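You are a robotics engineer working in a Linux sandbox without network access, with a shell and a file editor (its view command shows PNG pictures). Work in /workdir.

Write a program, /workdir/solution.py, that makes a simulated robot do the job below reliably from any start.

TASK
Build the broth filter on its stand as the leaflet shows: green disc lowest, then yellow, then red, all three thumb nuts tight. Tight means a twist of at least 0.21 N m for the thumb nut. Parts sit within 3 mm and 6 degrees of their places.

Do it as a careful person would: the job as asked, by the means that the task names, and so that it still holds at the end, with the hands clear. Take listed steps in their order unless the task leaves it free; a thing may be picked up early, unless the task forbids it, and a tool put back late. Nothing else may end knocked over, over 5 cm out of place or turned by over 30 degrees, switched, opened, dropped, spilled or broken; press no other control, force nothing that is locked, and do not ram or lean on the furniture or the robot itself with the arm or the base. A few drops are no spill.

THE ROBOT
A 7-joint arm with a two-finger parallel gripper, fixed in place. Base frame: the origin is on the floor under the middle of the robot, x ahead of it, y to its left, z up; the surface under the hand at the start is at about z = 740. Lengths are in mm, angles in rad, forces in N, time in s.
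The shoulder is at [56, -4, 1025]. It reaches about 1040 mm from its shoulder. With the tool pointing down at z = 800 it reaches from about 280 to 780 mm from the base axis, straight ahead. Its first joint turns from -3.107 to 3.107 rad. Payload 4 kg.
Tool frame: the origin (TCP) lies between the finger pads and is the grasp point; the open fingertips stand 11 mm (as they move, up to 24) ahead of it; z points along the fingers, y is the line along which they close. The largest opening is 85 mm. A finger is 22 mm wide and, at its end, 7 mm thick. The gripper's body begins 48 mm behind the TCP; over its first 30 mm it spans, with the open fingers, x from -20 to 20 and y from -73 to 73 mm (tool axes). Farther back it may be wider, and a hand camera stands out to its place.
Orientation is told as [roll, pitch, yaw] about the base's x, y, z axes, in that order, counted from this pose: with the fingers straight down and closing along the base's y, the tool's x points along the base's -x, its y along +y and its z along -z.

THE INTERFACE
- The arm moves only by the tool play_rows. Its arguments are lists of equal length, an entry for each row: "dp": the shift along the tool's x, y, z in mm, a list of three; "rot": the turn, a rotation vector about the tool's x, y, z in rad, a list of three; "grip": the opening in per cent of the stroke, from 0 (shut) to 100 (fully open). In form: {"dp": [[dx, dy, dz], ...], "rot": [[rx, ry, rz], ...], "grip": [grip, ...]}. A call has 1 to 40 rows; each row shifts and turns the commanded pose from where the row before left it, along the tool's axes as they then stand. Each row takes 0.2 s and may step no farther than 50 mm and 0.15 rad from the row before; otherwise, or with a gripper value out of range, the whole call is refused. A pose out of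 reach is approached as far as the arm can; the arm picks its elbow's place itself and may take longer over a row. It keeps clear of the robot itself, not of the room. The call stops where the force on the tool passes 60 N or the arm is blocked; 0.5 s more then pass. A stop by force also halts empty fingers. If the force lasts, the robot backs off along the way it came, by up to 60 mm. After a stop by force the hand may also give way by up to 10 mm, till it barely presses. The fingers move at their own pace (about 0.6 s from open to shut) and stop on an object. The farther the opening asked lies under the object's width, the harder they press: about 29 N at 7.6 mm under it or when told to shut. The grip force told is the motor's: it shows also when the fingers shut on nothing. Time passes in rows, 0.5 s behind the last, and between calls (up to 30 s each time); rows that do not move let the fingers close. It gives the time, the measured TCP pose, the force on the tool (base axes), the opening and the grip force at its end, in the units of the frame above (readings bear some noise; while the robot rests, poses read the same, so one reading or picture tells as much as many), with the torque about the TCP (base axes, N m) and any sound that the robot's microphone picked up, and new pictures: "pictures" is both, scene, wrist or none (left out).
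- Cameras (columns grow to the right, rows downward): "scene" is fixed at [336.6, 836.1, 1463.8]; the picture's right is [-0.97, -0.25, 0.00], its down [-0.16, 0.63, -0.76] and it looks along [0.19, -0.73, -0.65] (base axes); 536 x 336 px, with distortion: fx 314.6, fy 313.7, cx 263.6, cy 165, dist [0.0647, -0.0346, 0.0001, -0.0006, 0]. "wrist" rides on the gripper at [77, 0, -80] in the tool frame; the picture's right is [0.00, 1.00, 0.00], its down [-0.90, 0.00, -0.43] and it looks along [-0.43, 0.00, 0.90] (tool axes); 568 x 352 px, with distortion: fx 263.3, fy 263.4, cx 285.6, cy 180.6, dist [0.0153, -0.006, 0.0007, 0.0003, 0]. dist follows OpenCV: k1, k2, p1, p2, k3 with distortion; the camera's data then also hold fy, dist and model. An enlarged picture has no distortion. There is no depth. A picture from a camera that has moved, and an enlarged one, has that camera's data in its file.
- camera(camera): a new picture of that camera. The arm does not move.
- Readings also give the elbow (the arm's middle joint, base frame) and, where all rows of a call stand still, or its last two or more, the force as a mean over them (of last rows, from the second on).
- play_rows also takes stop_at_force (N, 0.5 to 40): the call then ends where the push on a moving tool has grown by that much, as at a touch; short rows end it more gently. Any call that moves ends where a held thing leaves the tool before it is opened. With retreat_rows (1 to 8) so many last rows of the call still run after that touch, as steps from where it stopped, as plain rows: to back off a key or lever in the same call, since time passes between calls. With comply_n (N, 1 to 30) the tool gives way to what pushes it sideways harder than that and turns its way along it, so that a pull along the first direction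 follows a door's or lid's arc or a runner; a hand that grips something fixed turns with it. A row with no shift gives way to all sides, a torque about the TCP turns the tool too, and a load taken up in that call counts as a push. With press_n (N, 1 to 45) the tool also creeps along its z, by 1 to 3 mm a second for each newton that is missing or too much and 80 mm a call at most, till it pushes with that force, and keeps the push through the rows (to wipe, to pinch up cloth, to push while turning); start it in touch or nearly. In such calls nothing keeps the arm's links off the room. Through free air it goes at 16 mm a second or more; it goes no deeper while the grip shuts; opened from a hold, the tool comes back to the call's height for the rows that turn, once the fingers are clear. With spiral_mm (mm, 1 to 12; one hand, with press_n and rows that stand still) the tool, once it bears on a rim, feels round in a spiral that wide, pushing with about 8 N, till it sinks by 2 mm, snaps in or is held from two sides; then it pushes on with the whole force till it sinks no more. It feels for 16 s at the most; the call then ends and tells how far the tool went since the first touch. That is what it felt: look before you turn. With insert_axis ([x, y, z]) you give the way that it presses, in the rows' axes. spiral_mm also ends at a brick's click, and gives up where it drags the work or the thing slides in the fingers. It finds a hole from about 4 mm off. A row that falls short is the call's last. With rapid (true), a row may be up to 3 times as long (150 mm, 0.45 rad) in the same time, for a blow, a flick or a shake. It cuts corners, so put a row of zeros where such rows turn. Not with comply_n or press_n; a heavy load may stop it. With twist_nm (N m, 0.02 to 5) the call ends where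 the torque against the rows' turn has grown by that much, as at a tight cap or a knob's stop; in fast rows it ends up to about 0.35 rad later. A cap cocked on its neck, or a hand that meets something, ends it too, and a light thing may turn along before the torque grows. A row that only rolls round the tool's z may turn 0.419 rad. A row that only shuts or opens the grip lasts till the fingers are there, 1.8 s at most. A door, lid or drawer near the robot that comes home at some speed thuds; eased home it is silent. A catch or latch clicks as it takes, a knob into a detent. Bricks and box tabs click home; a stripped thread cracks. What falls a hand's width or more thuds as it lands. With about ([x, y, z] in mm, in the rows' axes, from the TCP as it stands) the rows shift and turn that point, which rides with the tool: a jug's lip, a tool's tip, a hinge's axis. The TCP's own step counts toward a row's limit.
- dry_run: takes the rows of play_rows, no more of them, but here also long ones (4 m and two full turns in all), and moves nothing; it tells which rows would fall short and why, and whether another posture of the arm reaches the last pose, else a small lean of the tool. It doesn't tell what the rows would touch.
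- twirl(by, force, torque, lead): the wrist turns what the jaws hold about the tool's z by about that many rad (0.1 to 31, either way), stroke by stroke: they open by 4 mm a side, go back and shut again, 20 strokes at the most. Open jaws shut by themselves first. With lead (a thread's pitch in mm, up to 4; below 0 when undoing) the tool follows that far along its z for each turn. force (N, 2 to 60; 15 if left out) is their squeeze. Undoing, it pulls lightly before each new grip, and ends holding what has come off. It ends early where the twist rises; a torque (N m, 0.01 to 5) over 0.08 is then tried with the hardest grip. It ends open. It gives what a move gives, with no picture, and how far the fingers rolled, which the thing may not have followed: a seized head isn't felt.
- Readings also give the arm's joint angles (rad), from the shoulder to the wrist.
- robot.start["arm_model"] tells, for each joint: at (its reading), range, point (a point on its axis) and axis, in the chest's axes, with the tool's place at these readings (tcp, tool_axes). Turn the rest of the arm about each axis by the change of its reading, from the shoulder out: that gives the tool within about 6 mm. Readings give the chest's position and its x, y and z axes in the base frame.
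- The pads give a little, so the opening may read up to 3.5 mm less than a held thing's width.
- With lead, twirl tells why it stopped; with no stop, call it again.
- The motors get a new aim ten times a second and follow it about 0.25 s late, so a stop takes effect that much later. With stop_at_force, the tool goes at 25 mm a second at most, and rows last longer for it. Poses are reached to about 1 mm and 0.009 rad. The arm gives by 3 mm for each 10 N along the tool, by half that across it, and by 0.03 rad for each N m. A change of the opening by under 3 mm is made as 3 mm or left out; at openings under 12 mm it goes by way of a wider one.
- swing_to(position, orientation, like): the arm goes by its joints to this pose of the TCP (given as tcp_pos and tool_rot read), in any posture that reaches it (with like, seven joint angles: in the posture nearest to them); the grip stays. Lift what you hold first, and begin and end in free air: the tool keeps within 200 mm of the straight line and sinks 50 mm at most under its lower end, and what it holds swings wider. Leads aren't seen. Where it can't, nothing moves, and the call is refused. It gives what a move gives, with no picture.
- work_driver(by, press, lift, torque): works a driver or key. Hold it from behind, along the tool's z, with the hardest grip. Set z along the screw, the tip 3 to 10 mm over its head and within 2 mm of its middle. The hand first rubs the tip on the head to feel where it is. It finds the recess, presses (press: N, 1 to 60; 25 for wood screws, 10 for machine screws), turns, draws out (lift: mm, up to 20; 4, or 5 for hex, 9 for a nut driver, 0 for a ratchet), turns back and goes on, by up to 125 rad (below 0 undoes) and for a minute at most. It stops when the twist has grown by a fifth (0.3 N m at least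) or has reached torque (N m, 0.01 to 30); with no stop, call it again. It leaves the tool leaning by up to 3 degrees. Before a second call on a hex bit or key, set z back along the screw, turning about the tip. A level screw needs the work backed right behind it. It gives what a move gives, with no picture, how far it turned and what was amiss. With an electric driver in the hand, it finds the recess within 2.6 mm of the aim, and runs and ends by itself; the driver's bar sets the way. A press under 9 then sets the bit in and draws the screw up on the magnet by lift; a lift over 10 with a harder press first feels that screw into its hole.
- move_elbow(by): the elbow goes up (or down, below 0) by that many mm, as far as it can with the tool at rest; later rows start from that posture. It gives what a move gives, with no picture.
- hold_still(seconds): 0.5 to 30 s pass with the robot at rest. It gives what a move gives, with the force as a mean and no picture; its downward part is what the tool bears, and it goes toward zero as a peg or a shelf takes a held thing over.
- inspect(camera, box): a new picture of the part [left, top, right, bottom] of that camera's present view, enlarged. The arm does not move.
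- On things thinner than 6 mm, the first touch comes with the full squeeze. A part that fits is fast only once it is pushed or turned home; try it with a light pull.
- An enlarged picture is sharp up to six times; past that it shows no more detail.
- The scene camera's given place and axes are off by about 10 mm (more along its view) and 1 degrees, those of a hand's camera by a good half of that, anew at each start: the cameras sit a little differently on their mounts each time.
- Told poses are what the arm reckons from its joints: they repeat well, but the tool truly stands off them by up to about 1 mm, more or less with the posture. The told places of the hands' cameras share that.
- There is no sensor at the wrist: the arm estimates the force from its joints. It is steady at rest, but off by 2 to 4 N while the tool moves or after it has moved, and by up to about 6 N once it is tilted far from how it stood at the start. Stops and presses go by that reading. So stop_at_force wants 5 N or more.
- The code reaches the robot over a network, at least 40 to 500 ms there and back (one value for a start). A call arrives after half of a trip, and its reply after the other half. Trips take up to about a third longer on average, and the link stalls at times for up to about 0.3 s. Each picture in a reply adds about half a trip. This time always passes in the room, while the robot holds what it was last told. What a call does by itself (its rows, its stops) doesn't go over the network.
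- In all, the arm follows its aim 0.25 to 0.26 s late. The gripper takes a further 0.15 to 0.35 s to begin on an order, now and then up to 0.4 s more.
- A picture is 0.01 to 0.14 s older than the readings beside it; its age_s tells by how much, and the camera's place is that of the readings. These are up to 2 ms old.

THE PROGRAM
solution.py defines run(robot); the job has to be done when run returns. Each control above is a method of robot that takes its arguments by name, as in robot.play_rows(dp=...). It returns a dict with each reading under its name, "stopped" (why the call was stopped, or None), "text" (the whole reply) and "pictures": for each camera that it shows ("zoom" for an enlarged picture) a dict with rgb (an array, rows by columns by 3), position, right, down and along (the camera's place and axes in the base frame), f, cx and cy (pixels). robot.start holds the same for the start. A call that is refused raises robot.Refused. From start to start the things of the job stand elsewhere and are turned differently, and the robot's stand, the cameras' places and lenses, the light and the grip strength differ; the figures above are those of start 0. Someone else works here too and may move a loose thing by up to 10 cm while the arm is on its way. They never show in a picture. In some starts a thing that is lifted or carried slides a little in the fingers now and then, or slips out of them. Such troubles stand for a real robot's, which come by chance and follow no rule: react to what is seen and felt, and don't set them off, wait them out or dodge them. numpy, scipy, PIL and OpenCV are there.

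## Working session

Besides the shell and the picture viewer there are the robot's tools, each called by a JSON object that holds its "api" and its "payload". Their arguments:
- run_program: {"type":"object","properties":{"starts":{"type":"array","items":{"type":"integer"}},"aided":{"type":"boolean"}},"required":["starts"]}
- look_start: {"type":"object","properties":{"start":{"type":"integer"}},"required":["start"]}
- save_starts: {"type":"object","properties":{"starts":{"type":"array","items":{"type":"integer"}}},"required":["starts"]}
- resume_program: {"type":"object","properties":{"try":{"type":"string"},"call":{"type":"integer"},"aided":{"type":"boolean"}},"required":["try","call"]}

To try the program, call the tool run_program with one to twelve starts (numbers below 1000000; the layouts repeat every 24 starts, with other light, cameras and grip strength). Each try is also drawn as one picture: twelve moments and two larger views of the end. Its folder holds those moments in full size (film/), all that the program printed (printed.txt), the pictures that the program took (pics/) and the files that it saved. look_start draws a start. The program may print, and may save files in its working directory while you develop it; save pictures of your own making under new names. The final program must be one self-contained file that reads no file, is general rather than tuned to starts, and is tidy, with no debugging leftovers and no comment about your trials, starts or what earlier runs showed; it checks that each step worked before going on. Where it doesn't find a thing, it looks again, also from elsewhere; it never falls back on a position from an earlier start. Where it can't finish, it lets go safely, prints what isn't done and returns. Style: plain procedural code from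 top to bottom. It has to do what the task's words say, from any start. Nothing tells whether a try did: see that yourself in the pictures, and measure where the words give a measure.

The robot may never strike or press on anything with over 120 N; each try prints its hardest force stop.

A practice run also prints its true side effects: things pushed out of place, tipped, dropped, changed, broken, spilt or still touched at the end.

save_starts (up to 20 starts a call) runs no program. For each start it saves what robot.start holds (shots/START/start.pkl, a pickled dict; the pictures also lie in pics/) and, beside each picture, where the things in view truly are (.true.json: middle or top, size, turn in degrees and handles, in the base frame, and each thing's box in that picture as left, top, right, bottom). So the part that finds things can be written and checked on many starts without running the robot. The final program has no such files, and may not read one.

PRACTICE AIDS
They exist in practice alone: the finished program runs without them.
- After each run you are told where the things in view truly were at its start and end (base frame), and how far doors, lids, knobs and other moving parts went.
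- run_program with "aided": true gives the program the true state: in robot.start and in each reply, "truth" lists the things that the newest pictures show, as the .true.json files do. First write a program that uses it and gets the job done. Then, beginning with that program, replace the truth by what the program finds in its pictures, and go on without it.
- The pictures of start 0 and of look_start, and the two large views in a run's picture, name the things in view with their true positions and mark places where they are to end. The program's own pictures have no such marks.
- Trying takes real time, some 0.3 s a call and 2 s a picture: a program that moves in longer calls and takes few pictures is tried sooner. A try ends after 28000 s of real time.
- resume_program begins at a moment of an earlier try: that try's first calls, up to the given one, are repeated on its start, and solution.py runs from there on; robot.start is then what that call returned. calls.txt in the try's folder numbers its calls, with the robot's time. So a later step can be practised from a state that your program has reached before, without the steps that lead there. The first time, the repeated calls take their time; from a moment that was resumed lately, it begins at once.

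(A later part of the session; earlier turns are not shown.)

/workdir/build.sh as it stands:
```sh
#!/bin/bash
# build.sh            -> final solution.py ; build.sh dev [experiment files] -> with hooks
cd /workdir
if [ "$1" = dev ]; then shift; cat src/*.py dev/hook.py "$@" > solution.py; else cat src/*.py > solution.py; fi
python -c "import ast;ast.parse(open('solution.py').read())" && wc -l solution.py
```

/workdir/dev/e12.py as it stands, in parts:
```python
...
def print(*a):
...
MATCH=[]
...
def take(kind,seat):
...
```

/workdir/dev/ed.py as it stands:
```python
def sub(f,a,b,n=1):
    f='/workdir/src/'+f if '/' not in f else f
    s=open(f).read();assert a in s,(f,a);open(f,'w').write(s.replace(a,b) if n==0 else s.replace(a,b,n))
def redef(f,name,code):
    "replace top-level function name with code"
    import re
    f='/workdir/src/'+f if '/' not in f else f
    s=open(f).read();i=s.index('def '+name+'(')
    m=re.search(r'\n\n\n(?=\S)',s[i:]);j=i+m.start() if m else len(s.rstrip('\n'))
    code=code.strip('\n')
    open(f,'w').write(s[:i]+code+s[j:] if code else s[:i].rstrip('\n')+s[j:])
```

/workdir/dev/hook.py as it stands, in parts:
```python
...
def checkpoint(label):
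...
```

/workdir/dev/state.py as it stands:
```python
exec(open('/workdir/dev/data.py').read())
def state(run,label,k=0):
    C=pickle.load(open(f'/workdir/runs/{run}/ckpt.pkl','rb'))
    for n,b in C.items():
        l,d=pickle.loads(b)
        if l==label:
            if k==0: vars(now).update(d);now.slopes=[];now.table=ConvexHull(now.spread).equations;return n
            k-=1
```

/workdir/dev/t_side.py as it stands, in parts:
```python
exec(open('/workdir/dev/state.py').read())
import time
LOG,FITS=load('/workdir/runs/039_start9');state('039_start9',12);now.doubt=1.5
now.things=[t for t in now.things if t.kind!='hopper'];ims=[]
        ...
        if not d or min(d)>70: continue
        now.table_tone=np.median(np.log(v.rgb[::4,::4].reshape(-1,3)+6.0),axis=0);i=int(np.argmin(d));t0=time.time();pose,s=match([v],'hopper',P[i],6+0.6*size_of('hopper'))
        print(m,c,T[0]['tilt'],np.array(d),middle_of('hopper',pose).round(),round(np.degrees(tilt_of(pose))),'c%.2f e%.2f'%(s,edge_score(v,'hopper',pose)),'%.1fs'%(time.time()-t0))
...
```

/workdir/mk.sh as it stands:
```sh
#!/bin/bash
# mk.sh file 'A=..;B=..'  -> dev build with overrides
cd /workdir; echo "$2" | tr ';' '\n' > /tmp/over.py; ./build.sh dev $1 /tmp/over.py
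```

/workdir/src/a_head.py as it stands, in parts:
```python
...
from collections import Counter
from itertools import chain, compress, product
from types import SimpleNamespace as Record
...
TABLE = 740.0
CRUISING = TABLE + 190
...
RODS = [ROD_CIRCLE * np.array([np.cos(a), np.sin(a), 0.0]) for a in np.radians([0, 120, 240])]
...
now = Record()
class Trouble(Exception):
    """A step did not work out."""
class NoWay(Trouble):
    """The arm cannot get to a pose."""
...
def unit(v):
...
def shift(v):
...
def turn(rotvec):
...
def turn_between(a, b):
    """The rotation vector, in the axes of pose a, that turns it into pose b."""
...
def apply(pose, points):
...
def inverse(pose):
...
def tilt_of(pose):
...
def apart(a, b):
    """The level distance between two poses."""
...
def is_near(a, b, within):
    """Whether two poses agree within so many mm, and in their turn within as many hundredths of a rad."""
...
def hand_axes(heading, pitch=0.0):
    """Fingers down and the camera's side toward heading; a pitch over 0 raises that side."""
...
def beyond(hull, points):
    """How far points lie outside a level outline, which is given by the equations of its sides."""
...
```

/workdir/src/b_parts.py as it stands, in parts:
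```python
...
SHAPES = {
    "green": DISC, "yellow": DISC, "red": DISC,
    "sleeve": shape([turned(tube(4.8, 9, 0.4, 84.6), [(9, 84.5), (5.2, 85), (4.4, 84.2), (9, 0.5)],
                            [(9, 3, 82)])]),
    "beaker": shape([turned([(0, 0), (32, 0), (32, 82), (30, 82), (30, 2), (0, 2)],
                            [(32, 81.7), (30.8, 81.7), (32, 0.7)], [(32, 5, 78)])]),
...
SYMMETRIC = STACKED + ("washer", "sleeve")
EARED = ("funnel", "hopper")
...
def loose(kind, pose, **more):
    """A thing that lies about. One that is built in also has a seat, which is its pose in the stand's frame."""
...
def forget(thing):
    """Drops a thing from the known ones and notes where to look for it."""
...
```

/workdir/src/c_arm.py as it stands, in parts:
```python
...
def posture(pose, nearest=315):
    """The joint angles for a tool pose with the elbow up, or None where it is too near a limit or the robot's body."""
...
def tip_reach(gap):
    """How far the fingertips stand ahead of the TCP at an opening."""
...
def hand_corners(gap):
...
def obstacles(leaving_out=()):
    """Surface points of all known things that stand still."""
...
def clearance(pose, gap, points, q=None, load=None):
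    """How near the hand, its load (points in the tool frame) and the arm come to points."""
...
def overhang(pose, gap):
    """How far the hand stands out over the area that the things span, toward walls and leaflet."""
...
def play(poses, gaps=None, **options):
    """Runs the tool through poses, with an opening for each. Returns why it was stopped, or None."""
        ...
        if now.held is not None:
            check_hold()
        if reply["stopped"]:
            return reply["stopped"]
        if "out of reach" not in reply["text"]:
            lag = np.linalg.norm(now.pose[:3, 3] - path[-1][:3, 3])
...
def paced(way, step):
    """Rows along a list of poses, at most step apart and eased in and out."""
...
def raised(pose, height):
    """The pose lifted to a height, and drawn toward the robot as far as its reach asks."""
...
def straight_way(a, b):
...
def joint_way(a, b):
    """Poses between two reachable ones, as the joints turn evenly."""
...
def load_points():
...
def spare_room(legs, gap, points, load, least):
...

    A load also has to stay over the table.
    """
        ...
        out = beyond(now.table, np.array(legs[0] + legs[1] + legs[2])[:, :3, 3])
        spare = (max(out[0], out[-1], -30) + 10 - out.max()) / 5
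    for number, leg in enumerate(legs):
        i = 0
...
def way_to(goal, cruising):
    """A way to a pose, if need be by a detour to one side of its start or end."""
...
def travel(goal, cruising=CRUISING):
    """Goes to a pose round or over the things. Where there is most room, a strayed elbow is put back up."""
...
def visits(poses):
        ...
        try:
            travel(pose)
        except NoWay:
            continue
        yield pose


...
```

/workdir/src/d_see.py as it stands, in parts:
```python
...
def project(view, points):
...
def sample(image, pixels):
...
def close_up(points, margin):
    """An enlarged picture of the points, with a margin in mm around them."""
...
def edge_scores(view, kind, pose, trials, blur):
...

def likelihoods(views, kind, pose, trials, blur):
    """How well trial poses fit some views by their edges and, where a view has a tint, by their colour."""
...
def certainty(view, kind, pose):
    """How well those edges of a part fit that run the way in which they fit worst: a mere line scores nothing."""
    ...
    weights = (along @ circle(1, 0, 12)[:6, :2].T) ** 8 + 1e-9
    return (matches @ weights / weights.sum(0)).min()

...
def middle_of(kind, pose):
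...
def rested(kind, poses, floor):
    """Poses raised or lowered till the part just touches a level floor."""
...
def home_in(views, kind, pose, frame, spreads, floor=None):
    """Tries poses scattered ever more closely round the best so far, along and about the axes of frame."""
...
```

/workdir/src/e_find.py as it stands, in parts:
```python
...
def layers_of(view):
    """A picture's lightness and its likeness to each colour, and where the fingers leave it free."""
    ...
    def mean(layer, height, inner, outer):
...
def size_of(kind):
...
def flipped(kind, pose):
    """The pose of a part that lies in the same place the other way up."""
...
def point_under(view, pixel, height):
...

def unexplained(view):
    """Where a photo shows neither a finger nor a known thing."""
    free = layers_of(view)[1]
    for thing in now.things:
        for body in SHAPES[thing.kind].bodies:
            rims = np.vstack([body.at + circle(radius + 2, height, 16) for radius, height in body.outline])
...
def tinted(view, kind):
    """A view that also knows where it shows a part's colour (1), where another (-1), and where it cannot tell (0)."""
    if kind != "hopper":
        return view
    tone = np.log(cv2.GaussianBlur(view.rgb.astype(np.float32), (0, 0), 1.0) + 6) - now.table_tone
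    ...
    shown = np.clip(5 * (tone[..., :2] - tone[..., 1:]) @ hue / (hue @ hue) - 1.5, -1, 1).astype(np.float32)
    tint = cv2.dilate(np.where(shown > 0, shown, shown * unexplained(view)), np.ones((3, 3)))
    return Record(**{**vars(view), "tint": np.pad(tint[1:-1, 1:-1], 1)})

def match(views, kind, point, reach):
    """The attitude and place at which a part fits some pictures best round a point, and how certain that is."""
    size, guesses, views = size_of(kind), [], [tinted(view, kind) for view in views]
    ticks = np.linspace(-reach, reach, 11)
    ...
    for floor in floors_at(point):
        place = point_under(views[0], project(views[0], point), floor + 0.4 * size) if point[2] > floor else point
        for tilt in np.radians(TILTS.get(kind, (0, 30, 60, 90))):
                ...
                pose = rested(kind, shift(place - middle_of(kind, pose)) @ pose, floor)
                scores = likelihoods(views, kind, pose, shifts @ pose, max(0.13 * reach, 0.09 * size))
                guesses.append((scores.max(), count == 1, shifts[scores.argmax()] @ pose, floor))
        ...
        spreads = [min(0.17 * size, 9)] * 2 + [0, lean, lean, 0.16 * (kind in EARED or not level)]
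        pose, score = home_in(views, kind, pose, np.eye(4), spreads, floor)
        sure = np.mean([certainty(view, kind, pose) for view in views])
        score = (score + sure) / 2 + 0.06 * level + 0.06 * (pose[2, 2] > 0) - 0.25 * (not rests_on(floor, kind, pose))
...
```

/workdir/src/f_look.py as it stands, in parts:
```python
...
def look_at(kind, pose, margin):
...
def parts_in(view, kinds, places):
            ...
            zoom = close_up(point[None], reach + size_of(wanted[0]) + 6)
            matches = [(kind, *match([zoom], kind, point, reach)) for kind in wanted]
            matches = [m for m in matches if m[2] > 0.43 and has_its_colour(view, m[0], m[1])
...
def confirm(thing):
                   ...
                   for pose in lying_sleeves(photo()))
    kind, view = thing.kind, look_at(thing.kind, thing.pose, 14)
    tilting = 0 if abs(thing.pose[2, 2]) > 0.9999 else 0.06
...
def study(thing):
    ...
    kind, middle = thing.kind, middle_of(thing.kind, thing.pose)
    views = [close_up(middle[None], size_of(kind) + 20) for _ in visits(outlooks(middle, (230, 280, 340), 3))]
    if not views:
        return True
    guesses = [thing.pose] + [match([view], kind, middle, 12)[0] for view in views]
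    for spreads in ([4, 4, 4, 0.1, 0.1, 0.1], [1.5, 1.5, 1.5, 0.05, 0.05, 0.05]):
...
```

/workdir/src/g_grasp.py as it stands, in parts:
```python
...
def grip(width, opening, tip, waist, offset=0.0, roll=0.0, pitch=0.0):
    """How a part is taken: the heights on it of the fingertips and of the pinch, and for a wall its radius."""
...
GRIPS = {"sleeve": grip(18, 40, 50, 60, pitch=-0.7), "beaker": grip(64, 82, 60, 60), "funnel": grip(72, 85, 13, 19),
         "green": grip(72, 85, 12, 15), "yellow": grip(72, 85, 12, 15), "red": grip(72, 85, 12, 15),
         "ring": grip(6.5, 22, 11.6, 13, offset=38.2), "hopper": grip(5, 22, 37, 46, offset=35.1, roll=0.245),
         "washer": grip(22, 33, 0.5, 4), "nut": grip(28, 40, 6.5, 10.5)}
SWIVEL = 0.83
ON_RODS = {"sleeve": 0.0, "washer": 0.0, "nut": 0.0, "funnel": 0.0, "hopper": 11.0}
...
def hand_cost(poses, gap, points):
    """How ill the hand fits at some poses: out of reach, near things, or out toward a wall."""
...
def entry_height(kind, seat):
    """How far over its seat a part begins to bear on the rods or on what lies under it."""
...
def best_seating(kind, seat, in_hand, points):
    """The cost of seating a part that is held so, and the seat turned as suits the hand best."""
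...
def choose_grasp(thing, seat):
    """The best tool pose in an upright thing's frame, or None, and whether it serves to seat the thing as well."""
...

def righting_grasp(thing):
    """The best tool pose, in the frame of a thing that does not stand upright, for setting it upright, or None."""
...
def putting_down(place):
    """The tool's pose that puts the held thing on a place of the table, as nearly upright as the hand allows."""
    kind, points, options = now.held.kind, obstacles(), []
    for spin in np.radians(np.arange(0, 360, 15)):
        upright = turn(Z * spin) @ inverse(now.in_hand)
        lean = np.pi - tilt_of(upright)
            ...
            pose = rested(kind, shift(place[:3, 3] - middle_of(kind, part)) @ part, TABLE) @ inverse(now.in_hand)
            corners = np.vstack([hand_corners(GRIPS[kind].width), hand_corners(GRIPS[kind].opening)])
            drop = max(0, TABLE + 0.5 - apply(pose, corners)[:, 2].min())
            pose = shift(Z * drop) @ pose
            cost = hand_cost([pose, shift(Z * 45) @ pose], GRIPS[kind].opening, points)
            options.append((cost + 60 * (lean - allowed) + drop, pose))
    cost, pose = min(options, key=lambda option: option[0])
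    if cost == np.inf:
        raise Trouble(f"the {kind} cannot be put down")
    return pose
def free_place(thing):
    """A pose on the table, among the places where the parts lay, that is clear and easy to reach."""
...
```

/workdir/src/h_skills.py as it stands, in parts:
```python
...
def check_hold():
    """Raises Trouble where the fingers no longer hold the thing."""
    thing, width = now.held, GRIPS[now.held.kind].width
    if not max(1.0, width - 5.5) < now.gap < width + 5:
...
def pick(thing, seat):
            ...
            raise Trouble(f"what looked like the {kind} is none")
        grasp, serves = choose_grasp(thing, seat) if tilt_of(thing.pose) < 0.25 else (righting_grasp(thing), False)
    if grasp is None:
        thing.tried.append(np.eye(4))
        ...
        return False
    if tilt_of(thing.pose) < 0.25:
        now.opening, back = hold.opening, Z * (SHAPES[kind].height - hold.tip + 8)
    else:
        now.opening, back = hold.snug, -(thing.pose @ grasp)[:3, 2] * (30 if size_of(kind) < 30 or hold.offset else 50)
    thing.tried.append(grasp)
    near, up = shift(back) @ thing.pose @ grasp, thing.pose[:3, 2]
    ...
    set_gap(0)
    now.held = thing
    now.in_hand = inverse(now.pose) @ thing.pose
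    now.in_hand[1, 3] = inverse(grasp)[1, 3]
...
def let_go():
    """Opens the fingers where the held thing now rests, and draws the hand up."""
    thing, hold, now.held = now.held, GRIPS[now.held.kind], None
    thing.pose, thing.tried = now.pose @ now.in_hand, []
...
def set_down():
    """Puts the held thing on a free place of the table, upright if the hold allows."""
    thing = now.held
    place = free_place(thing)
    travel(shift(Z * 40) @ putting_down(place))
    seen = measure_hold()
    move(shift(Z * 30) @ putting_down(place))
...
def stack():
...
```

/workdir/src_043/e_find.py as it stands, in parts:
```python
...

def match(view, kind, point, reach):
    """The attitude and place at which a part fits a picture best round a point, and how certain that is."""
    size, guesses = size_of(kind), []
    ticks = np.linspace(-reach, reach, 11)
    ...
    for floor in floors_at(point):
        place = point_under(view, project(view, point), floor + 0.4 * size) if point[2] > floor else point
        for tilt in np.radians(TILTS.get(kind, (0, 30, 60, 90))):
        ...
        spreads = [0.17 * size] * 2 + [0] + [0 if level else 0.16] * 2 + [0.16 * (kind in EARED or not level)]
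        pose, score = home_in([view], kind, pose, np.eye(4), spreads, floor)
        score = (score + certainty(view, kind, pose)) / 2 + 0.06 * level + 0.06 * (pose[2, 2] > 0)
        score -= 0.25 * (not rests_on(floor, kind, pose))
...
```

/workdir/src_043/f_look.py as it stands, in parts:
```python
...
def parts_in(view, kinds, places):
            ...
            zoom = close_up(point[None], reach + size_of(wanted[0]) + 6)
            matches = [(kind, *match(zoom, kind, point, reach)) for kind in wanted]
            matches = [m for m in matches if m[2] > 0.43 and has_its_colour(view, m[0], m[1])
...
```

View /tmp/m.png

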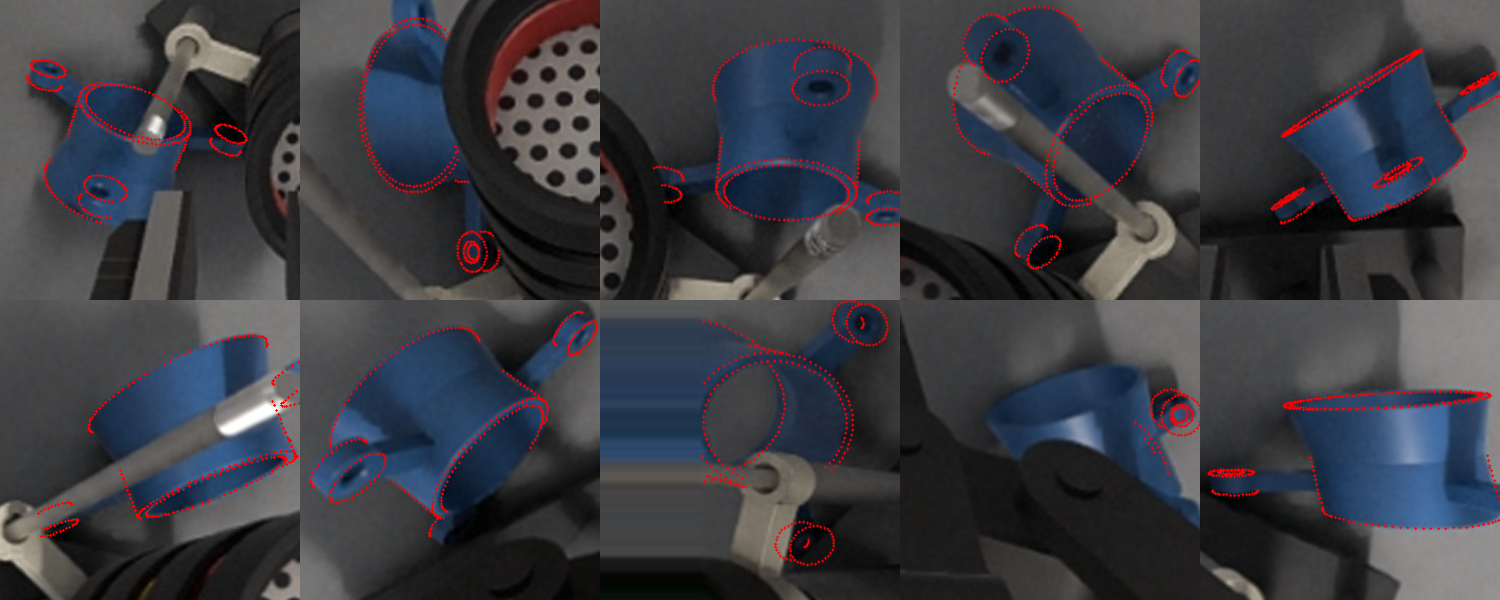

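```bash
cd /workdir && python - <<'E'
exec(open('/workdir/dev/ed.py').read())
# single view again, tint in certainty
sub('e_find.py','''def match(views, kind, point, reach):
    """The attitude and place at which a part fits some pictures best round a point, and how certain that is."""
    size, guesses, views = size_of(kind), [], [tinted(view, kind) for view in views]''','''def match(view, kind, point, reach):
    """The attitude and place at which a part fits a picture best round a point, and how certain that is."""
    size, guesses, view = size_of(kind), [], tinted(view, kind)''')
sub('e_find.py','point_under(views[0], project(views[0], point)','point_under(view, project(view, point)')
sub('e_find.py','scores = likelihoods(views, kind, pose, shifts','scores = likelihoods([view], kind, pose, shifts')
sub('e_find.py','''home_in(views, kind, pose, np.eye(4), spreads, floor)
        sure = np.mean([certainty(view, kind, pose) for view in views])''','''home_in([view], kind, pose, np.eye(4), spreads, floor)
        sure = certainty(view, kind, pose)''')
sub('f_look.py','match([zoom], kind','match(zoom, kind');sub('f_look.py','match([view], kind','match(view, kind')
sub('/workdir/dev/t_side.py',"match([v],'hopper'","match(v,'hopper'")
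redef('d_see.py','likelihoods','''
def tint_scores(view, kind, trials):
    """For trial poses: how much of a part lies where a view shows its colour, if the view has a tint."""
    if view.tint is None:
        return np.zeros(len(trials))
    points = SHAPES[kind].core @ trials[:, :3, :3].transpose(0, 2, 1) + trials[:, None, :3, 3]
    return sample(view.tint, project(view, points)).mean(1)


def likelihoods(views, kind, pose, trials, blur):
    return np.mean([edge_scores(view, kind, pose, trials, blur) + tint_scores(view, kind, trials) for view in views], axis=0)
''')
sub('d_see.py','return (matches @ weights / weights.sum(0)).min()','return (matches @ weights / weights.sum(0)).min() + 0.3 * max(0, tint_scores(view, kind, pose[None])[0] - 0.4)')
sub('f_look.py','kind, view = thing.kind, look_at(thing.kind, thing.pose, 14)','kind, view = thing.kind, tinted(look_at(thing.kind, thing.pose, 14), thing.kind)')
sub('f_look.py','views = [close_up(middle[None], size_of(kind) + 20) for _ in visits','views = [tinted(close_up(middle[None], size_of(kind) + 20), kind) for _ in visits')
sub('e_find.py','''    if kind != "hopper":
        return view''','''    if kind != "hopper" or view.tint is not None:
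        return view''')
sub('e_find.py','''def unexplained(view):
    """Where a photo shows neither a finger nor a known thing."""
    free = layers_of(view)[1]
    for thing in now.things:
        for body in SHAPES[thing.kind].bodies:''','''def unexplained(view, but=None):
    """Where a photo shows neither a finger nor a known thing, but for one kind of them."""
    free = layers_of(view)[1]
    for thing in now.things:
        for body in SHAPES[thing.kind].bodies if thing.kind != but else ():''')
sub('e_find.py','shown * unexplained(view))','shown * unexplained(view, kind))')
# ear grasp
sub('g_grasp.py','''SWIVEL = 0.83''','''BY_EAR, EAR_HEIGHTS = grip(23, 38, 0, 0), {"funnel": 5.5, "hopper": 16.5}
SWIVEL = 0.83''')
redef('g_grasp.py','righting_grasp','''
def body_pinches(thing):
    """Ways to pinch a tilted thing where it is pinched when upright, as (cost, tool's pose, thing's pose, grip)."""
    kind, hold, over = thing.kind, GRIPS[thing.kind], tilt_of(thing.pose) > 2.8
    poses = [thing.pose] + [flipped(kind, thing.pose)] * int(kind in SYMMETRIC and tilt_of(thing.pose) > 1.2)
    waists = [SHAPES[kind].height - hold.waist if over and hold.waist > 30 else hold.waist] + [74] * (kind == "sleeve")
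    for pose, waist in product(poses, waists):
        axis = pose[:3, 2]
        for heading in np.arctan2(axis[1], axis[0]) + np.arange(0, 2 * np.pi, np.pi / 8 if over else np.pi):
            for pitch, side in product(np.arange(-1.05, 1.1, 0.15), (1, -1) if hold.offset else (0,)):
                axes = shift(apply(pose, Z * waist)) @ hand_axes(heading, pitch)
                lean = np.arccos(np.clip(-axes[:3, 2] @ axis, -1, 1))
                for depth, aside in product((8, 5, 2.5, 1, -0.5), (0, 4, -4, 7, -7)):
                    cost = (6 * pitch ** 2 + 6 * min(lean, 1) ** 2 + 25 * max(0, lean - 0.8) + 50 / (depth + 2) ** 2
                            + aside ** 2 / 16 + 0.2 * (waist - waists[0]))
                    yield cost, axes @ shift([aside, side * hold.offset, depth - tip_reach(hold.width)]), pose, hold


def ear_pinches(thing):
    """Ways to pinch a tilted thing by an ear, from which it will hang, in the same form."""
    for rod, lean, side, depth in product(RODS, np.arange(0, 2.6, 0.1), (1, -1), (9, 6, 3.5)):
        axes = hand_axes(np.arctan2(-side * rod[1], -side * rod[0]), side * lean)
        tool = thing.pose @ shift(rod + Z * EAR_HEIGHTS[thing.kind]) @ axes @ shift(Z * (depth - tip_reach(BY_EAR.width)))
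        slant = np.pi - tilt_of(tool)
        if slant < 1.15:
            cost = 12 + 6 * slant ** 2 + 5 * lean + 60 * max(0, lean - 2) + 80 / depth ** 2 + 20 * abs(tool[2, 1])
            yield cost, tool, thing.pose, BY_EAR


def righting_grasp(thing):
    """The best tool pose, in the frame of a thing that does not stand upright, for setting it upright, or None.

    The grip that goes with it comes second.
    """
    own, points, picks = apply(thing.pose, SHAPES[thing.kind].cloud), obstacles([thing]), []
    if thing.kind in EARED:
        picks += ear_pinches(thing)
    if thing.kind not in EARED or tilt_of(thing.pose) < 0.9:
        picks += body_pinches(thing)
    best = (np.inf, None, thing.pose, None)
    for cost, tool, pose, hold in sorted(picks, key=lambda pick: pick[0]):
        way = [tool @ shift(-Z * back) for back in (0, 12, 30)]
        if cost < best[0] and min(clearance(step, hold.snug, own) for step in way) > 1:
            cost += hand_cost(way, hold.snug, points) + sum(8 for tried in thing.tried if is_near(pose @ tried, tool, 20))
            best = min(best, (cost, tool, pose, hold), key=lambda pick: pick[0])
    _, tool, thing.pose, hold = best
    return None if tool is None else inverse(thing.pose) @ tool, hold
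''')
sub('g_grasp.py','corners = np.vstack([hand_corners(GRIPS[kind].width), hand_corners(GRIPS[kind].opening)])','corners = np.vstack([hand_corners(now.grip.width), hand_corners(now.grip.opening)])')
sub('g_grasp.py','cost = hand_cost([pose, shift(Z * 45) @ pose], GRIPS[kind].opening, points)','cost = hand_cost([pose, shift(Z * 45) @ pose], now.grip.opening, points)')
sub('h_skills.py','thing, width = now.held, GRIPS[now.held.kind].width','thing, width = now.held, now.grip.width')
sub('h_skills.py','''    check_hold()
    kind, pose = now.held.kind''','''    check_hold()
    if now.grip is BY_EAR:
        return False
    kind, pose = now.held.kind''')
sub('h_skills.py','''        grasp, serves = choose_grasp(thing, seat) if tilt_of(thing.pose) < 0.25 else (righting_grasp(thing), False)
''','''        if tilt_of(thing.pose) < 0.25:
            grasp, serves = choose_grasp(thing, seat)
        else:
            grasp, hold = righting_grasp(thing)
''')
sub('h_skills.py','    now.held = thing\n','    now.held, now.grip = thing, hold\n')
sub('h_skills.py','thing, hold, now.held = now.held, GRIPS[now.held.kind], None','thing, hold, now.held = now.held, now.grip, None')
sub('c_arm.py','''    A load also has to stay over the table.''','''    A load also has to stay over the table, and clear of it.''')
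sub('c_arm.py','''        spare = (max(out[0], out[-1], -30) + 10 - out.max()) / 5
''','''        lows = [apply(pose, load)[:, 2].min() for pose in [start, goal] + legs[1]]
        spare = min((max(out[0], out[-1], -30) + 10 - out.max()) / 5, min(lows) - min(lows[:2] + [TABLE + 30]) + 5)
''')
E
cat > dev/e13.py <<'E'
# drop experiment: take a part, carry it toward its seat, drop it, recover; several times
exec(open('/workdir/dev/e12.py').read().split('class Enough')[0])
KINDS=['hopper','funnel'];ROUNDS=3;LOWEST=130
def lies(kind):
    return [(t['centre'],t['tilt']) for t in now.robot.last or [] if NAME.get(kind,kind) in t['name']]
def get(kind,seat):
    failed=False;m=0
    while True:
        try:
            if failed: failed=False;recover(kind,seat,m)
            if now.held is not None and now.held.kind!=kind: set_down()
            if now.held is None: take(kind,seat)
            return True
        except Trouble as e:
            print(kind,e);failed=True;m+=5 if isinstance(e,NotFound) else 1
            if m>4: return False
def experiment(robot):
    rng=np.random.default_rng(int(abs(robot.start['tcp_pos'][0])*10))
    begin(robot);prepare()
    try:
        for kind in KINDS:
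            seat=dict(steps())[kind];n0=None
            for k in range(ROUNDS+1):
                checkpoint(f'{kind}{k}')
                if n0 is not None:
                    try: recover(kind,seat,1)
                    except Trouble as e: print('recover',e)
                    DETAIL.append(f'   lies {lies(kind)}')
                ok=get(kind,seat)
                if n0 is not None: print('RESULT',kind,'ok' if ok else 'FAIL',robot.n-n0,'calls')
                if not ok: break
                if k==ROUNDS: set_down();break
                try:
                    c,s=best_seating(kind,seat,now.in_hand,obstacles());bring_near()
                    rows=paced(way_to(now.stand.pose@shift(Z*(entry_height(kind,s)+25))@s@inverse(now.in_hand),CRUISING),42.0)
                    ok=[i for i,p in enumerate(rows) if apart(p@now.in_hand,now.stand.pose)>120 and p[2,3]>740+LOWEST] or [0]
                    i=ok[int(rng.random()*len(ok))];print(f'DROP {kind} at {rows[i][:3,3].round().tolist()}')
                    rows=rows[:i+2];play(rows,[0.0]*min(i,len(rows))+[min(85,GRIPS[kind].width+12)]*(len(rows)-min(i,len(rows))))
                    thing=now.held;now.held=None;thing.pose=now.pose@now.in_hand;forget(thing)
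                except Trouble as e: DETAIL.append(str(e))
                n0=robot.n
            if now.held is not None: set_down()
            back_off()
    except Trouble as e: print('STOPPED',e)
    finally: pickle.dump(MATCH,open('match.pkl','wb'))
E
cat > /tmp/t.py <<'E'
exec(open('/workdir/dev/state.py').read())
state('039_start9',12);now.gap=30
for kind in EARED:
  for tilt in (180,100 if kind=='hopper' else 90,155,25):
    for head in (0,1.0,2.0,3.5,5):
        now.things=[t for t in now.things if t.kind!=kind or t.seat is not None];now.held=None
        p=turn(Z*head)@turn(Y*np.radians(tilt))@turn(Z*np.pi/3);p=rested(kind,shift(np.array([520,150,760])-middle_of(kind,p))@p,TABLE)
        t=loose(kind,p);now.things.append(t);g,h=righting_grasp(t)
        if g is None: print(kind,tilt,head,None);continue
        tool=p@g;now.held=t;now.grip=h;now.in_hand=inverse(g);now.aim=now.pose=shift(Z*35)@tool;now.gap=h.width;now.opening=0
        try:
            d=putting_down(free_place(t));w=way_to(shift(Z*40)@d,CRUISING)
            print(kind,tilt,head,'ear' if h is BY_EAR else 'body','slant %.0f -> %.0f part tilt %.0f low %.0f, way low %.0f'%(180-np.degrees(tilt_of(tool)),180-np.degrees(tilt_of(d)),np.degrees(tilt_of(d@now.in_hand)),apply(d,load_points())[:,2].min()-740,min(apply(q,load_points())[:,2].min() for q in w)-740))
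        except Trouble as e: print(kind,tilt,head,e)
E
python /tmp/t.py; python dev/t_side.py | cut -d']' -f3-
```

```text
funnel 180 0 there is no clear way for the arm
funnel 180 1.0 there is no clear way for the arm
funnel 180 2.0 None
funnel 180 3.5 there is no clear way for the arm
funnel 180 5 ear slant 42 -> 63 part tilt 74 low 1, way low 35
funnel 90 0 there is no clear way for the arm
funnel 90 1.0 there is no clear way for the arm
funnel 90 2.0 there is no clear way for the arm
funnel 90 3.5 there is no clear way for the arm
funnel 90 5 there is no clear way for the arm
funnel 155 0 there is no clear way for the arm
funnel 155 1.0 there is no clear way for the arm
funnel 155 2.0 None
funnel 155 3.5 None
funnel 155 5 there is no clear way for the arm
funnel 25 0 body slant 9 -> 16 part tilt 0 low 0, way low 35
funnel 25 1.0 body slant 9 -> 16 part tilt 0 low 0, way low 35
funnel 25 2.0 ear slant 25 -> 0 part tilt 0 low 4, way low 35
funnel 25 3.5 body slant 9 -> 16 part tilt 0 low 0, way low 35
funnel 25 5 body slant 26 -> 1 part tilt 0 low 0, way low 35
hopper 180 0 ear slant 60 -> 80 part tilt 40 low 0, way low 35
hopper 180 1.0 there is no clear way for the arm
hopper 180 2.0 None
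hopper 180 3.5 there is no clear way for the arm
hopper 180 5 there is no clear way for the arm
hopper 100 0 there is no clear way for the arm
hopper 100 1.0 there is no clear way for the arm
hopper 100 2.0 there is no clear way for the arm
hopper 100 3.5 ear slant 20 -> 54 part tilt 26 low 0, way low 35
hopper 100 5 there is no clear way for the arm
hopper 155 0 there is no clear way for the arm
hopper 155 1.0 there is no clear way for the arm
hopper 155 2.0 there is no clear way for the arm
hopper 155 3.5 there is no clear way for the arm
hopper 155 5 there is no clear way for the arm
hopper 25 0 body slant 9 -> 16 part tilt 0 low 0, way low 35
hopper 25 1.0 body slant 17 -> 8 part tilt 0 low 0, way low 35
hopper 25 2.0 body slant 9 -> 16 part tilt 0 low 0, way low 35
hopper 25 3.5 body slant 9 -> 16 part tilt 0 low 0, way low 35
hopper 25 5 body slant 26 -> 1 part tilt 0 low 0, way low 35
 [526. 349. 790.] 98 c0.55 e0.41 2.1s
 [524. 348. 789.] 41 c0.36 e0.41 2.4s
 [528. 350. 788.] 100 c0.54 e0.42 2.3s
 [527. 349. 788.] 99 c0.51 e0.40 2.3s
 [525. 349. 788.] 100 c0.52 e0.46 2.2s
 [524. 347. 788.] 99 c0.44 e0.47 2.3s
 [526. 351. 788.] 99 c0.62 e0.52 2.1s
 [528. 349. 788.] 102 c0.36 e0.37 2.2s
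 [510. 338. 769.] 0 c0.21 e0.33 1.8s
 [522. 348. 788.] 100 c0.33 e0.47 2.2s
 [529. 349. 789.] 98 c0.53 e0.50 2.1s
```

```bash
cd /workdir && cp /tmp/t.py dev/t_flip.py && python -c "
import ast,glob
ast.parse(''.join(open(f).read() for f in sorted(glob.glob('src/*.py'))))" && cat > /tmp/t2.py <<'E'
exec(open('/workdir/dev/state.py').read())
state('039_start9',12);now.gap=30
print(now.stand.pose[:3,3].round(),[(t.kind,t.pose[:2,3].round().tolist()) for t in now.things if t.seat is None and t.kind in('block','hopper')])
for kind,tilt,head in (('hopper',180,1.0),('hopper',100,0),('hopper',100,2.0),('funnel',180,0),('funnel',90,0)):
        now.things=[t for t in now.things if t.kind not in EARED or t.seat is not None];now.held=None
        p=turn(Z*head)@turn(Y*np.radians(tilt))@turn(Z*np.pi/3);p=rested(kind,shift(np.array([520,150,760])-middle_of(kind,p))@p,TABLE)
        t=loose(kind,p);now.things.append(t);g,h=righting_grasp(t)
        if g is None: print(kind,tilt,head,None);continue
        tool=p@g;now.held=t;now.grip=h;now.in_hand=inverse(g);now.aim=now.pose=shift(Z*35)@tool;now.gap=h.width;now.opening=0
        f=free_place(t);d=putting_down(f);goal=shift(Z*40)@d
        print(kind,tilt,head,'start',now.aim[:3,3].round(),posture(now.aim,0).round(2),'goal',goal[:3,3].round(),posture(goal,0).round(2), 'part tilt %.0f'%np.degrees(tilt_of(d@now.in_hand)))
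        pts,load=obstacles(),load_points()
        for hgt in (860,930,1010,1090):
            a,b=raised(now.aim,hgt),raised(goal,hgt)
            if a is None or b is None: print('  ',hgt,a is None,b is None);continue
            legs=[straight_way(now.aim,a),joint_way(a,b),straight_way(b,goal)]
            print('  ',hgt,[round(min(clearance(q,23,pts,posture(q),load) for q in l)) for l in legs],'over',[round(max(overhang(q,23) for q in l)) for l in legs],'out',[round(max(beyond(now.table,q[:3,3]) for q in l)) for l in legs],'minz',round(min(q[2,3] for q in legs[1])),'low',round(min(apply(q,load)[:,2].min() for q in legs[1])-740))
E
python /tmp/t2.py
```

```text
[410. 284. 740.] [('hopper', [606.0, 205.0]), ('block', [682.0, 33.0])]
hopper 180 1.0 start [560.  73. 826.] [-0.22  1.08  0.    1.15 -0.61  1.54 -0.66] goal [263. 445. 906.] [ 0.75  1.13  0.    0.96 -0.7   1.92  2.46] part tilt 69
   860 [21, -4, 33] over [11, 11, 1] out [-116, -116, -174] minz 860 low 5
   930 [21, -5, 33] over [11, 11, 1] out [-116, -116, -174] minz 929 low 40
   1010 [21, 0, 16] over [11, 11, 1] out [-116, -111, -111] minz 1006 low 118
   1090 False True
hopper 100 0 start [527. 150. 913.] [ 0.25  0.87  0.    1.03 -0.11  1.67 -0.23] goal [298. 445. 843.] [ 0.74  1.19  0.    0.91 -0.6   1.8   2.5 ] part tilt 20
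   860 [16, -1, 20] over [0, 16, 14] out [-149, -149, -201] minz 860 low -11
   930 [16, -2, 20] over [0, 14, 14] out [-149, -149, -201] minz 921 low 26
   1010 [16, 0, 6] over [0, 0, 14] out [-149, -149, -164] minz 999 low 105
   1090 [16, 0, -11] over [0, 0, 14] out [-62, -32, -32] minz 1080 low 186
hopper 100 2.0 start [518. 154. 914.] [ 0.48  0.54  0.    1.6   0.29  1.03 -1.78] goal [298. 445. 846.] [ 0.71  1.3   0.    0.78 -0.68  1.95 -0.66] part tilt 23
   860 [30, -37, 17] over [0, 30, 30] out [-146, -146, -201] minz 847 low -36
   930 [30, -29, 1] over [0, 0, 30] out [-146, -146, -164] minz 889 low -2
   1010 [30, 0, -13] over [0, 0, 30] out [-146, -108, -108] minz 965 low 75
   1090 False True
funnel 180 0 start [476.  75. 805.] [-0.39  0.78  0.    2.27 -1.61  0.83 -0.13] goal [258. 445. 906.] [ 0.75  1.12  0.    0.98 -0.7   1.9   2.47] part tilt 69
   860 [2, -38, 37] over [0, 0, 0] out [-60, -60, -170] minz 860 low 27
   930 [2, -34, 37] over [0, 0, 0] out [-60, -60, -170] minz 930 low 57
   1010 [2, 0, 17] over [0, 0, 0] out [-60, -60, -107] minz 1010 low 126
   1090 False True
funnel 90 0 start [518. 150. 914.] [ 0.26  0.79  0.    1.17 -0.09  1.54 -0.24] goal [298. 445. 825.] [ 0.74  1.22  0.    0.91 -0.59  1.78  2.52] part tilt 14
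   860 [19, -9, 15] over [0, 14, 14] out [-143, -143, -201] minz 860 low -9
   930 [19, -11, 15] over [0, 14, 14] out [-143, -143, -201] minz 920 low 26
   1010 [19, 0, 6] over [0, 0, 14] out [-143, -143, -164] minz 998 low 104
   1090 [19, 0, -16] over [0, 0, 14] out [-108, -32, -32] minz 1078 low 183
```

```bash
cd /workdir && python - <<'E'
exec(open('/workdir/dev/ed.py').read())
sub('g_grasp.py','np.arange(0, 2.6, 0.1), (1, -1), (9, 6, 3.5)','np.arange(0, 3.3, 0.1), (1, -1), (9, 6, 3.5)')
sub('g_grasp.py','''            options.append((cost + 60 * (lean - allowed) + drop, pose))
    cost, pose = min(options, key=lambda option: option[0])
    if cost == np.inf:
        raise Trouble(f"the {kind} cannot be put down")''','''            cost += 8 * allowed ** 2 + 60 * max(0, lean - allowed - 0.9) if now.grip is BY_EAR else 60 * (lean - allowed)
            options.append((cost + drop + np.linalg.norm(turn_between(now.aim, pose)), pose))
    cost, pose = min(options, key=lambda option: option[0])
    if cost == np.inf:
        raise NoWay(f"the {kind} cannot be put down")''')
redef('g_grasp.py','free_place','''
def free_places(thing):
    """Poses on the table, among the places where the parts lay, that are clear and easy to reach, best first."""
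    here, stand, radius = now.pose[:2, 3], now.stand.pose[:2, 3], SHAPES[thing.kind].radius
    grid = np.stack(np.meshgrid(np.arange(-600, 800, 15.0), np.arange(-800, 800, 15.0)), -1).reshape(-1, 2)
    grid = grid[beyond(now.table, grid) < -radius - 20]
    room = cKDTree(obstacles([thing])[:, :2]).query(grid)[0] - radius
    tall = cKDTree(apply(now.stand.pose, RODS)[:, :2]).query(grid)[0]
    span = np.linalg.norm(grid - now.shoulder[:2], axis=1)
    cost = (3 * np.maximum(0, 70 - room) + 20 * np.maximum(0, 15 - room) + np.maximum(0, 170 - tall)
            + np.maximum(0, np.abs(span - 510) - 70) + 0.05 * np.linalg.norm(grid - here, axis=1)
            + 1.2 * np.clip(-unit(grid - stand) @ (here - stand), 0, 150))
    for _ in range(5):
        best = grid[cost.argmin()]
        cost[np.linalg.norm(grid - best, axis=1) < 60] = np.inf
        yield shift([*best, TABLE])
''')
sub('h_skills.py','''    place = free_place(thing)
    travel(shift(Z * 40) @ putting_down(place))
    seen''','''    for place in free_places(thing):
        with suppress(NoWay):
            travel(shift(Z * 40) @ putting_down(place))
            break
    else:
        raise Trouble(f"the {thing.kind} cannot be put down")
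    seen''')
sub('a_head.py','from itertools import','from contextlib import suppress\nfrom itertools import')
sub('c_arm.py','''        try:
            travel(pose)
        except NoWay:
            continue
        yield pose''','''        try:
            travel(pose)
        except NoWay:
            continue
        yield pose''')
s=open('dev/t_flip.py').read()
s=s.replace('''        try:
            d=putting_down(free_place(t));w=way_to(shift(Z*40)@d,CRUISING)
''','''        for i,f in enumerate(free_places(t)):
          try:
            d=putting_down(f);w=way_to(shift(Z*40)@d,CRUISING)
''').replace("print(kind,tilt,head,'ear'","print(kind,tilt,head,i,f[:2,3],'ear'").replace('''-740))
        except Trouble as e: print(kind,tilt,head,e)''','''-740));break
          except Trouble as e: pass
        else: print(kind,tilt,head,'NO PLACE')''').replace('(180,100 if kind==\'hopper\' else 90,155,25)','(180,100 if kind==\'hopper\' else 90,155)')
open('dev/t_flip.py','w').write(s)
E
time timeout 570 python dev/t_flip.py
```

```text
funnel 180 0 1 [240. 475.] ear slant 48 -> 63 part tilt 69 low 1, way low 35
funnel 180 1.0 1 [240. 475.] ear slant 48 -> 63 part tilt 69 low 1, way low 35
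funnel 180 2.0 0 [195. 430.] ear slant 25 -> 63 part tilt 92 low 1, way low 35
funnel 180 3.5 3 [165. 460.] ear slant 42 -> 63 part tilt 74 low 1, way low 35
funnel 180 5 1 [240. 475.] ear slant 42 -> 63 part tilt 74 low 1, way low 35
funnel 90 0 NO PLACE
funnel 90 1.0 0 [210. 445.] ear slant 21 -> 34 part tilt 34 low 0, way low 36
funnel 90 2.0 1 [255. 490.] ear slant 16 -> 34 part tilt 40 low 0, way low 36
funnel 90 3.5 1 [300. 520.] ear slant 16 -> 34 part tilt 40 low 0, way low 36
funnel 90 5 NO PLACE
funnel 155 0 NO PLACE
funnel 155 1.0 2 [240. 550.] ear slant 29 -> 63 part tilt 63 low 1, way low 35
funnel 155 2.0 0 [300. 520.] ear slant 11 -> 80 part tilt 86 low 1, way low 35
funnel 155 3.5 4 [255. 565.] ear slant 6 -> 72 part tilt 77 low 1, way low 35
funnel 155 5 3 [240. 535.] ear slant 40 -> 63 part tilt 52 low 1, way low 35
hopper 180 0 1 [240. 475.] ear slant 60 -> 63 part tilt 57 low 1, way low 35
hopper 180 1.0 1 [240. 475.] ear slant 48 -> 63 part tilt 69 low 1, way low 35
hopper 180 2.0 2 [300. 520.] ear slant 31 -> 63 part tilt 86 low 1, way low 35
hopper 180 3.5 3 [165. 460.] ear slant 42 -> 63 part tilt 74 low 1, way low 35
hopper 180 5 1 [240. 475.] ear slant 48 -> 63 part tilt 69 low 1, way low 35
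hopper 100 0 NO PLACE
hopper 100 1.0 4 [360. 550.] ear slant 26 -> 34 part tilt 40 low 0, way low 35
hopper 100 2.0 1 [300. 520.] ear slant 14 -> 34 part tilt 52 low 1, way low 35
hopper 100 3.5 3 [240. 550.] ear slant 20 -> 34 part tilt 46 low 0, way low 35
hopper 100 5 3 [240. 550.] ear slant 26 -> 34 part tilt 40 low 0, way low 35
hopper 155 0 1 [240. 475.] ear slant 23 -> 63 part tilt 69 low 1, way low 35
hopper 155 1.0 2 [240. 550.] ear slant 29 -> 63 part tilt 63 low 1, way low 35
hopper 155 2.0 1 [240. 475.] ear slant 63 -> 63 part tilt 69 low 1, way low 35
hopper 155 3.5 NO PLACE
hopper 155 5 NO PLACE
real	9m25.735s
user	9m24.922s
sys	0m0.105s
```

```bash
cd /workdir && python - <<'E'
exec(open('/workdir/dev/ed.py').read())
sub('g_grasp.py','now.stand.pose[:2, 3], SHAPES[thing.kind].radius\n','now.stand.pose[:2, 3], min(50, SHAPES[thing.kind].radius)\n')
sub('g_grasp.py','''    kind, points, options = now.held.kind, obstacles(), []
    for spin in np.radians(np.arange(0, 360, 15)):''','''    kind, points, options = now.held.kind, obstacles(), []
    others = cKDTree(points)
    for spin in np.radians(np.arange(0, 360, 15)):''')
sub('g_grasp.py','''            options.append((cost + drop + np''','''            cost += 3 * max(0, 15 - others.query(apply(pose, load_points())[::3], distance_upper_bound=15)[0].min())
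            options.append((cost + drop + np''')
s=open('dev/t_flip.py').read()
s=s.replace("(180,100 if kind=='hopper' else 90,155)","(180,100 if kind=='hopper' else 155)").replace("(0,1.0,2.0,3.5,5)","(0,2.0,3.5,5)")
open('dev/t_flip.py','w').write(s)
E
time timeout 400 python -u dev/t_flip.py
```

```text
funnel 180 0 1 [555. 100.] ear slant 48 -> 63 part tilt 69 low 1, way low 35
funnel 180 2.0 0 [495.  85.] ear slant 25 -> 63 part tilt 92 low 1, way low 35
funnel 180 3.5 1 [555. 100.] ear slant 42 -> 63 part tilt 74 low 1, way low 32
funnel 180 5 1 [555. 100.] ear slant 42 -> 63 part tilt 74 low 1, way low 35
funnel 155 0 1 [555. 100.] ear slant 17 -> 63 part tilt 74 low 1, way low 35
funnel 155 2.0 0 [495.  85.] ear slant 11 -> 80 part tilt 86 low 1, way low 35
funnel 155 3.5 0 [495.  85.] ear slant 6 -> 72 part tilt 77 low 1, way low 35
funnel 155 5 0 [495.  85.] ear slant 40 -> 54 part tilt 60 low 1, way low 35
hopper 180 0 0 [225. 415.] ear slant 60 -> 54 part tilt 66 low 1, way low 35
hopper 180 2.0 NO PLACE
hopper 180 3.5 0 [525. 385.] ear slant 42 -> 80 part tilt 57 low 1, way low 35
hopper 180 5 3 [225. 475.] ear slant 48 -> 63 part tilt 69 low 1, way low 35
hopper 100 0 4 [165. 430.] ear slant 26 -> 34 part tilt 40 low 0, way low 35
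hopper 100 2.0 0 [525. 385.] ear slant 14 -> 34 part tilt 52 low 1, way low 35
hopper 100 3.5 0 [540. 370.] ear slant 20 -> 34 part tilt 46 low 0, way low 35
hopper 100 5 0 [540. 370.] ear slant 26 -> 34 part tilt 40 low 0, way low 35
real	2m18.998s
user	2m18.449s
sys	0m0.268s
```

```bash
cd /workdir && python - <<'E'
s=open('dev/e13.py').read()
s=s.replace("exec(open('/workdir/dev/e12.py').read().split('class Enough')[0])",open('dev/e12.py').read().split('class Enough')[0].split('DROPS=1\n')[1])
open('dev/e13.py','w').write(s)
E
./mk.sh dev/e13.py 'ROUNDS=3'
```

```text
2447 solution.py
```

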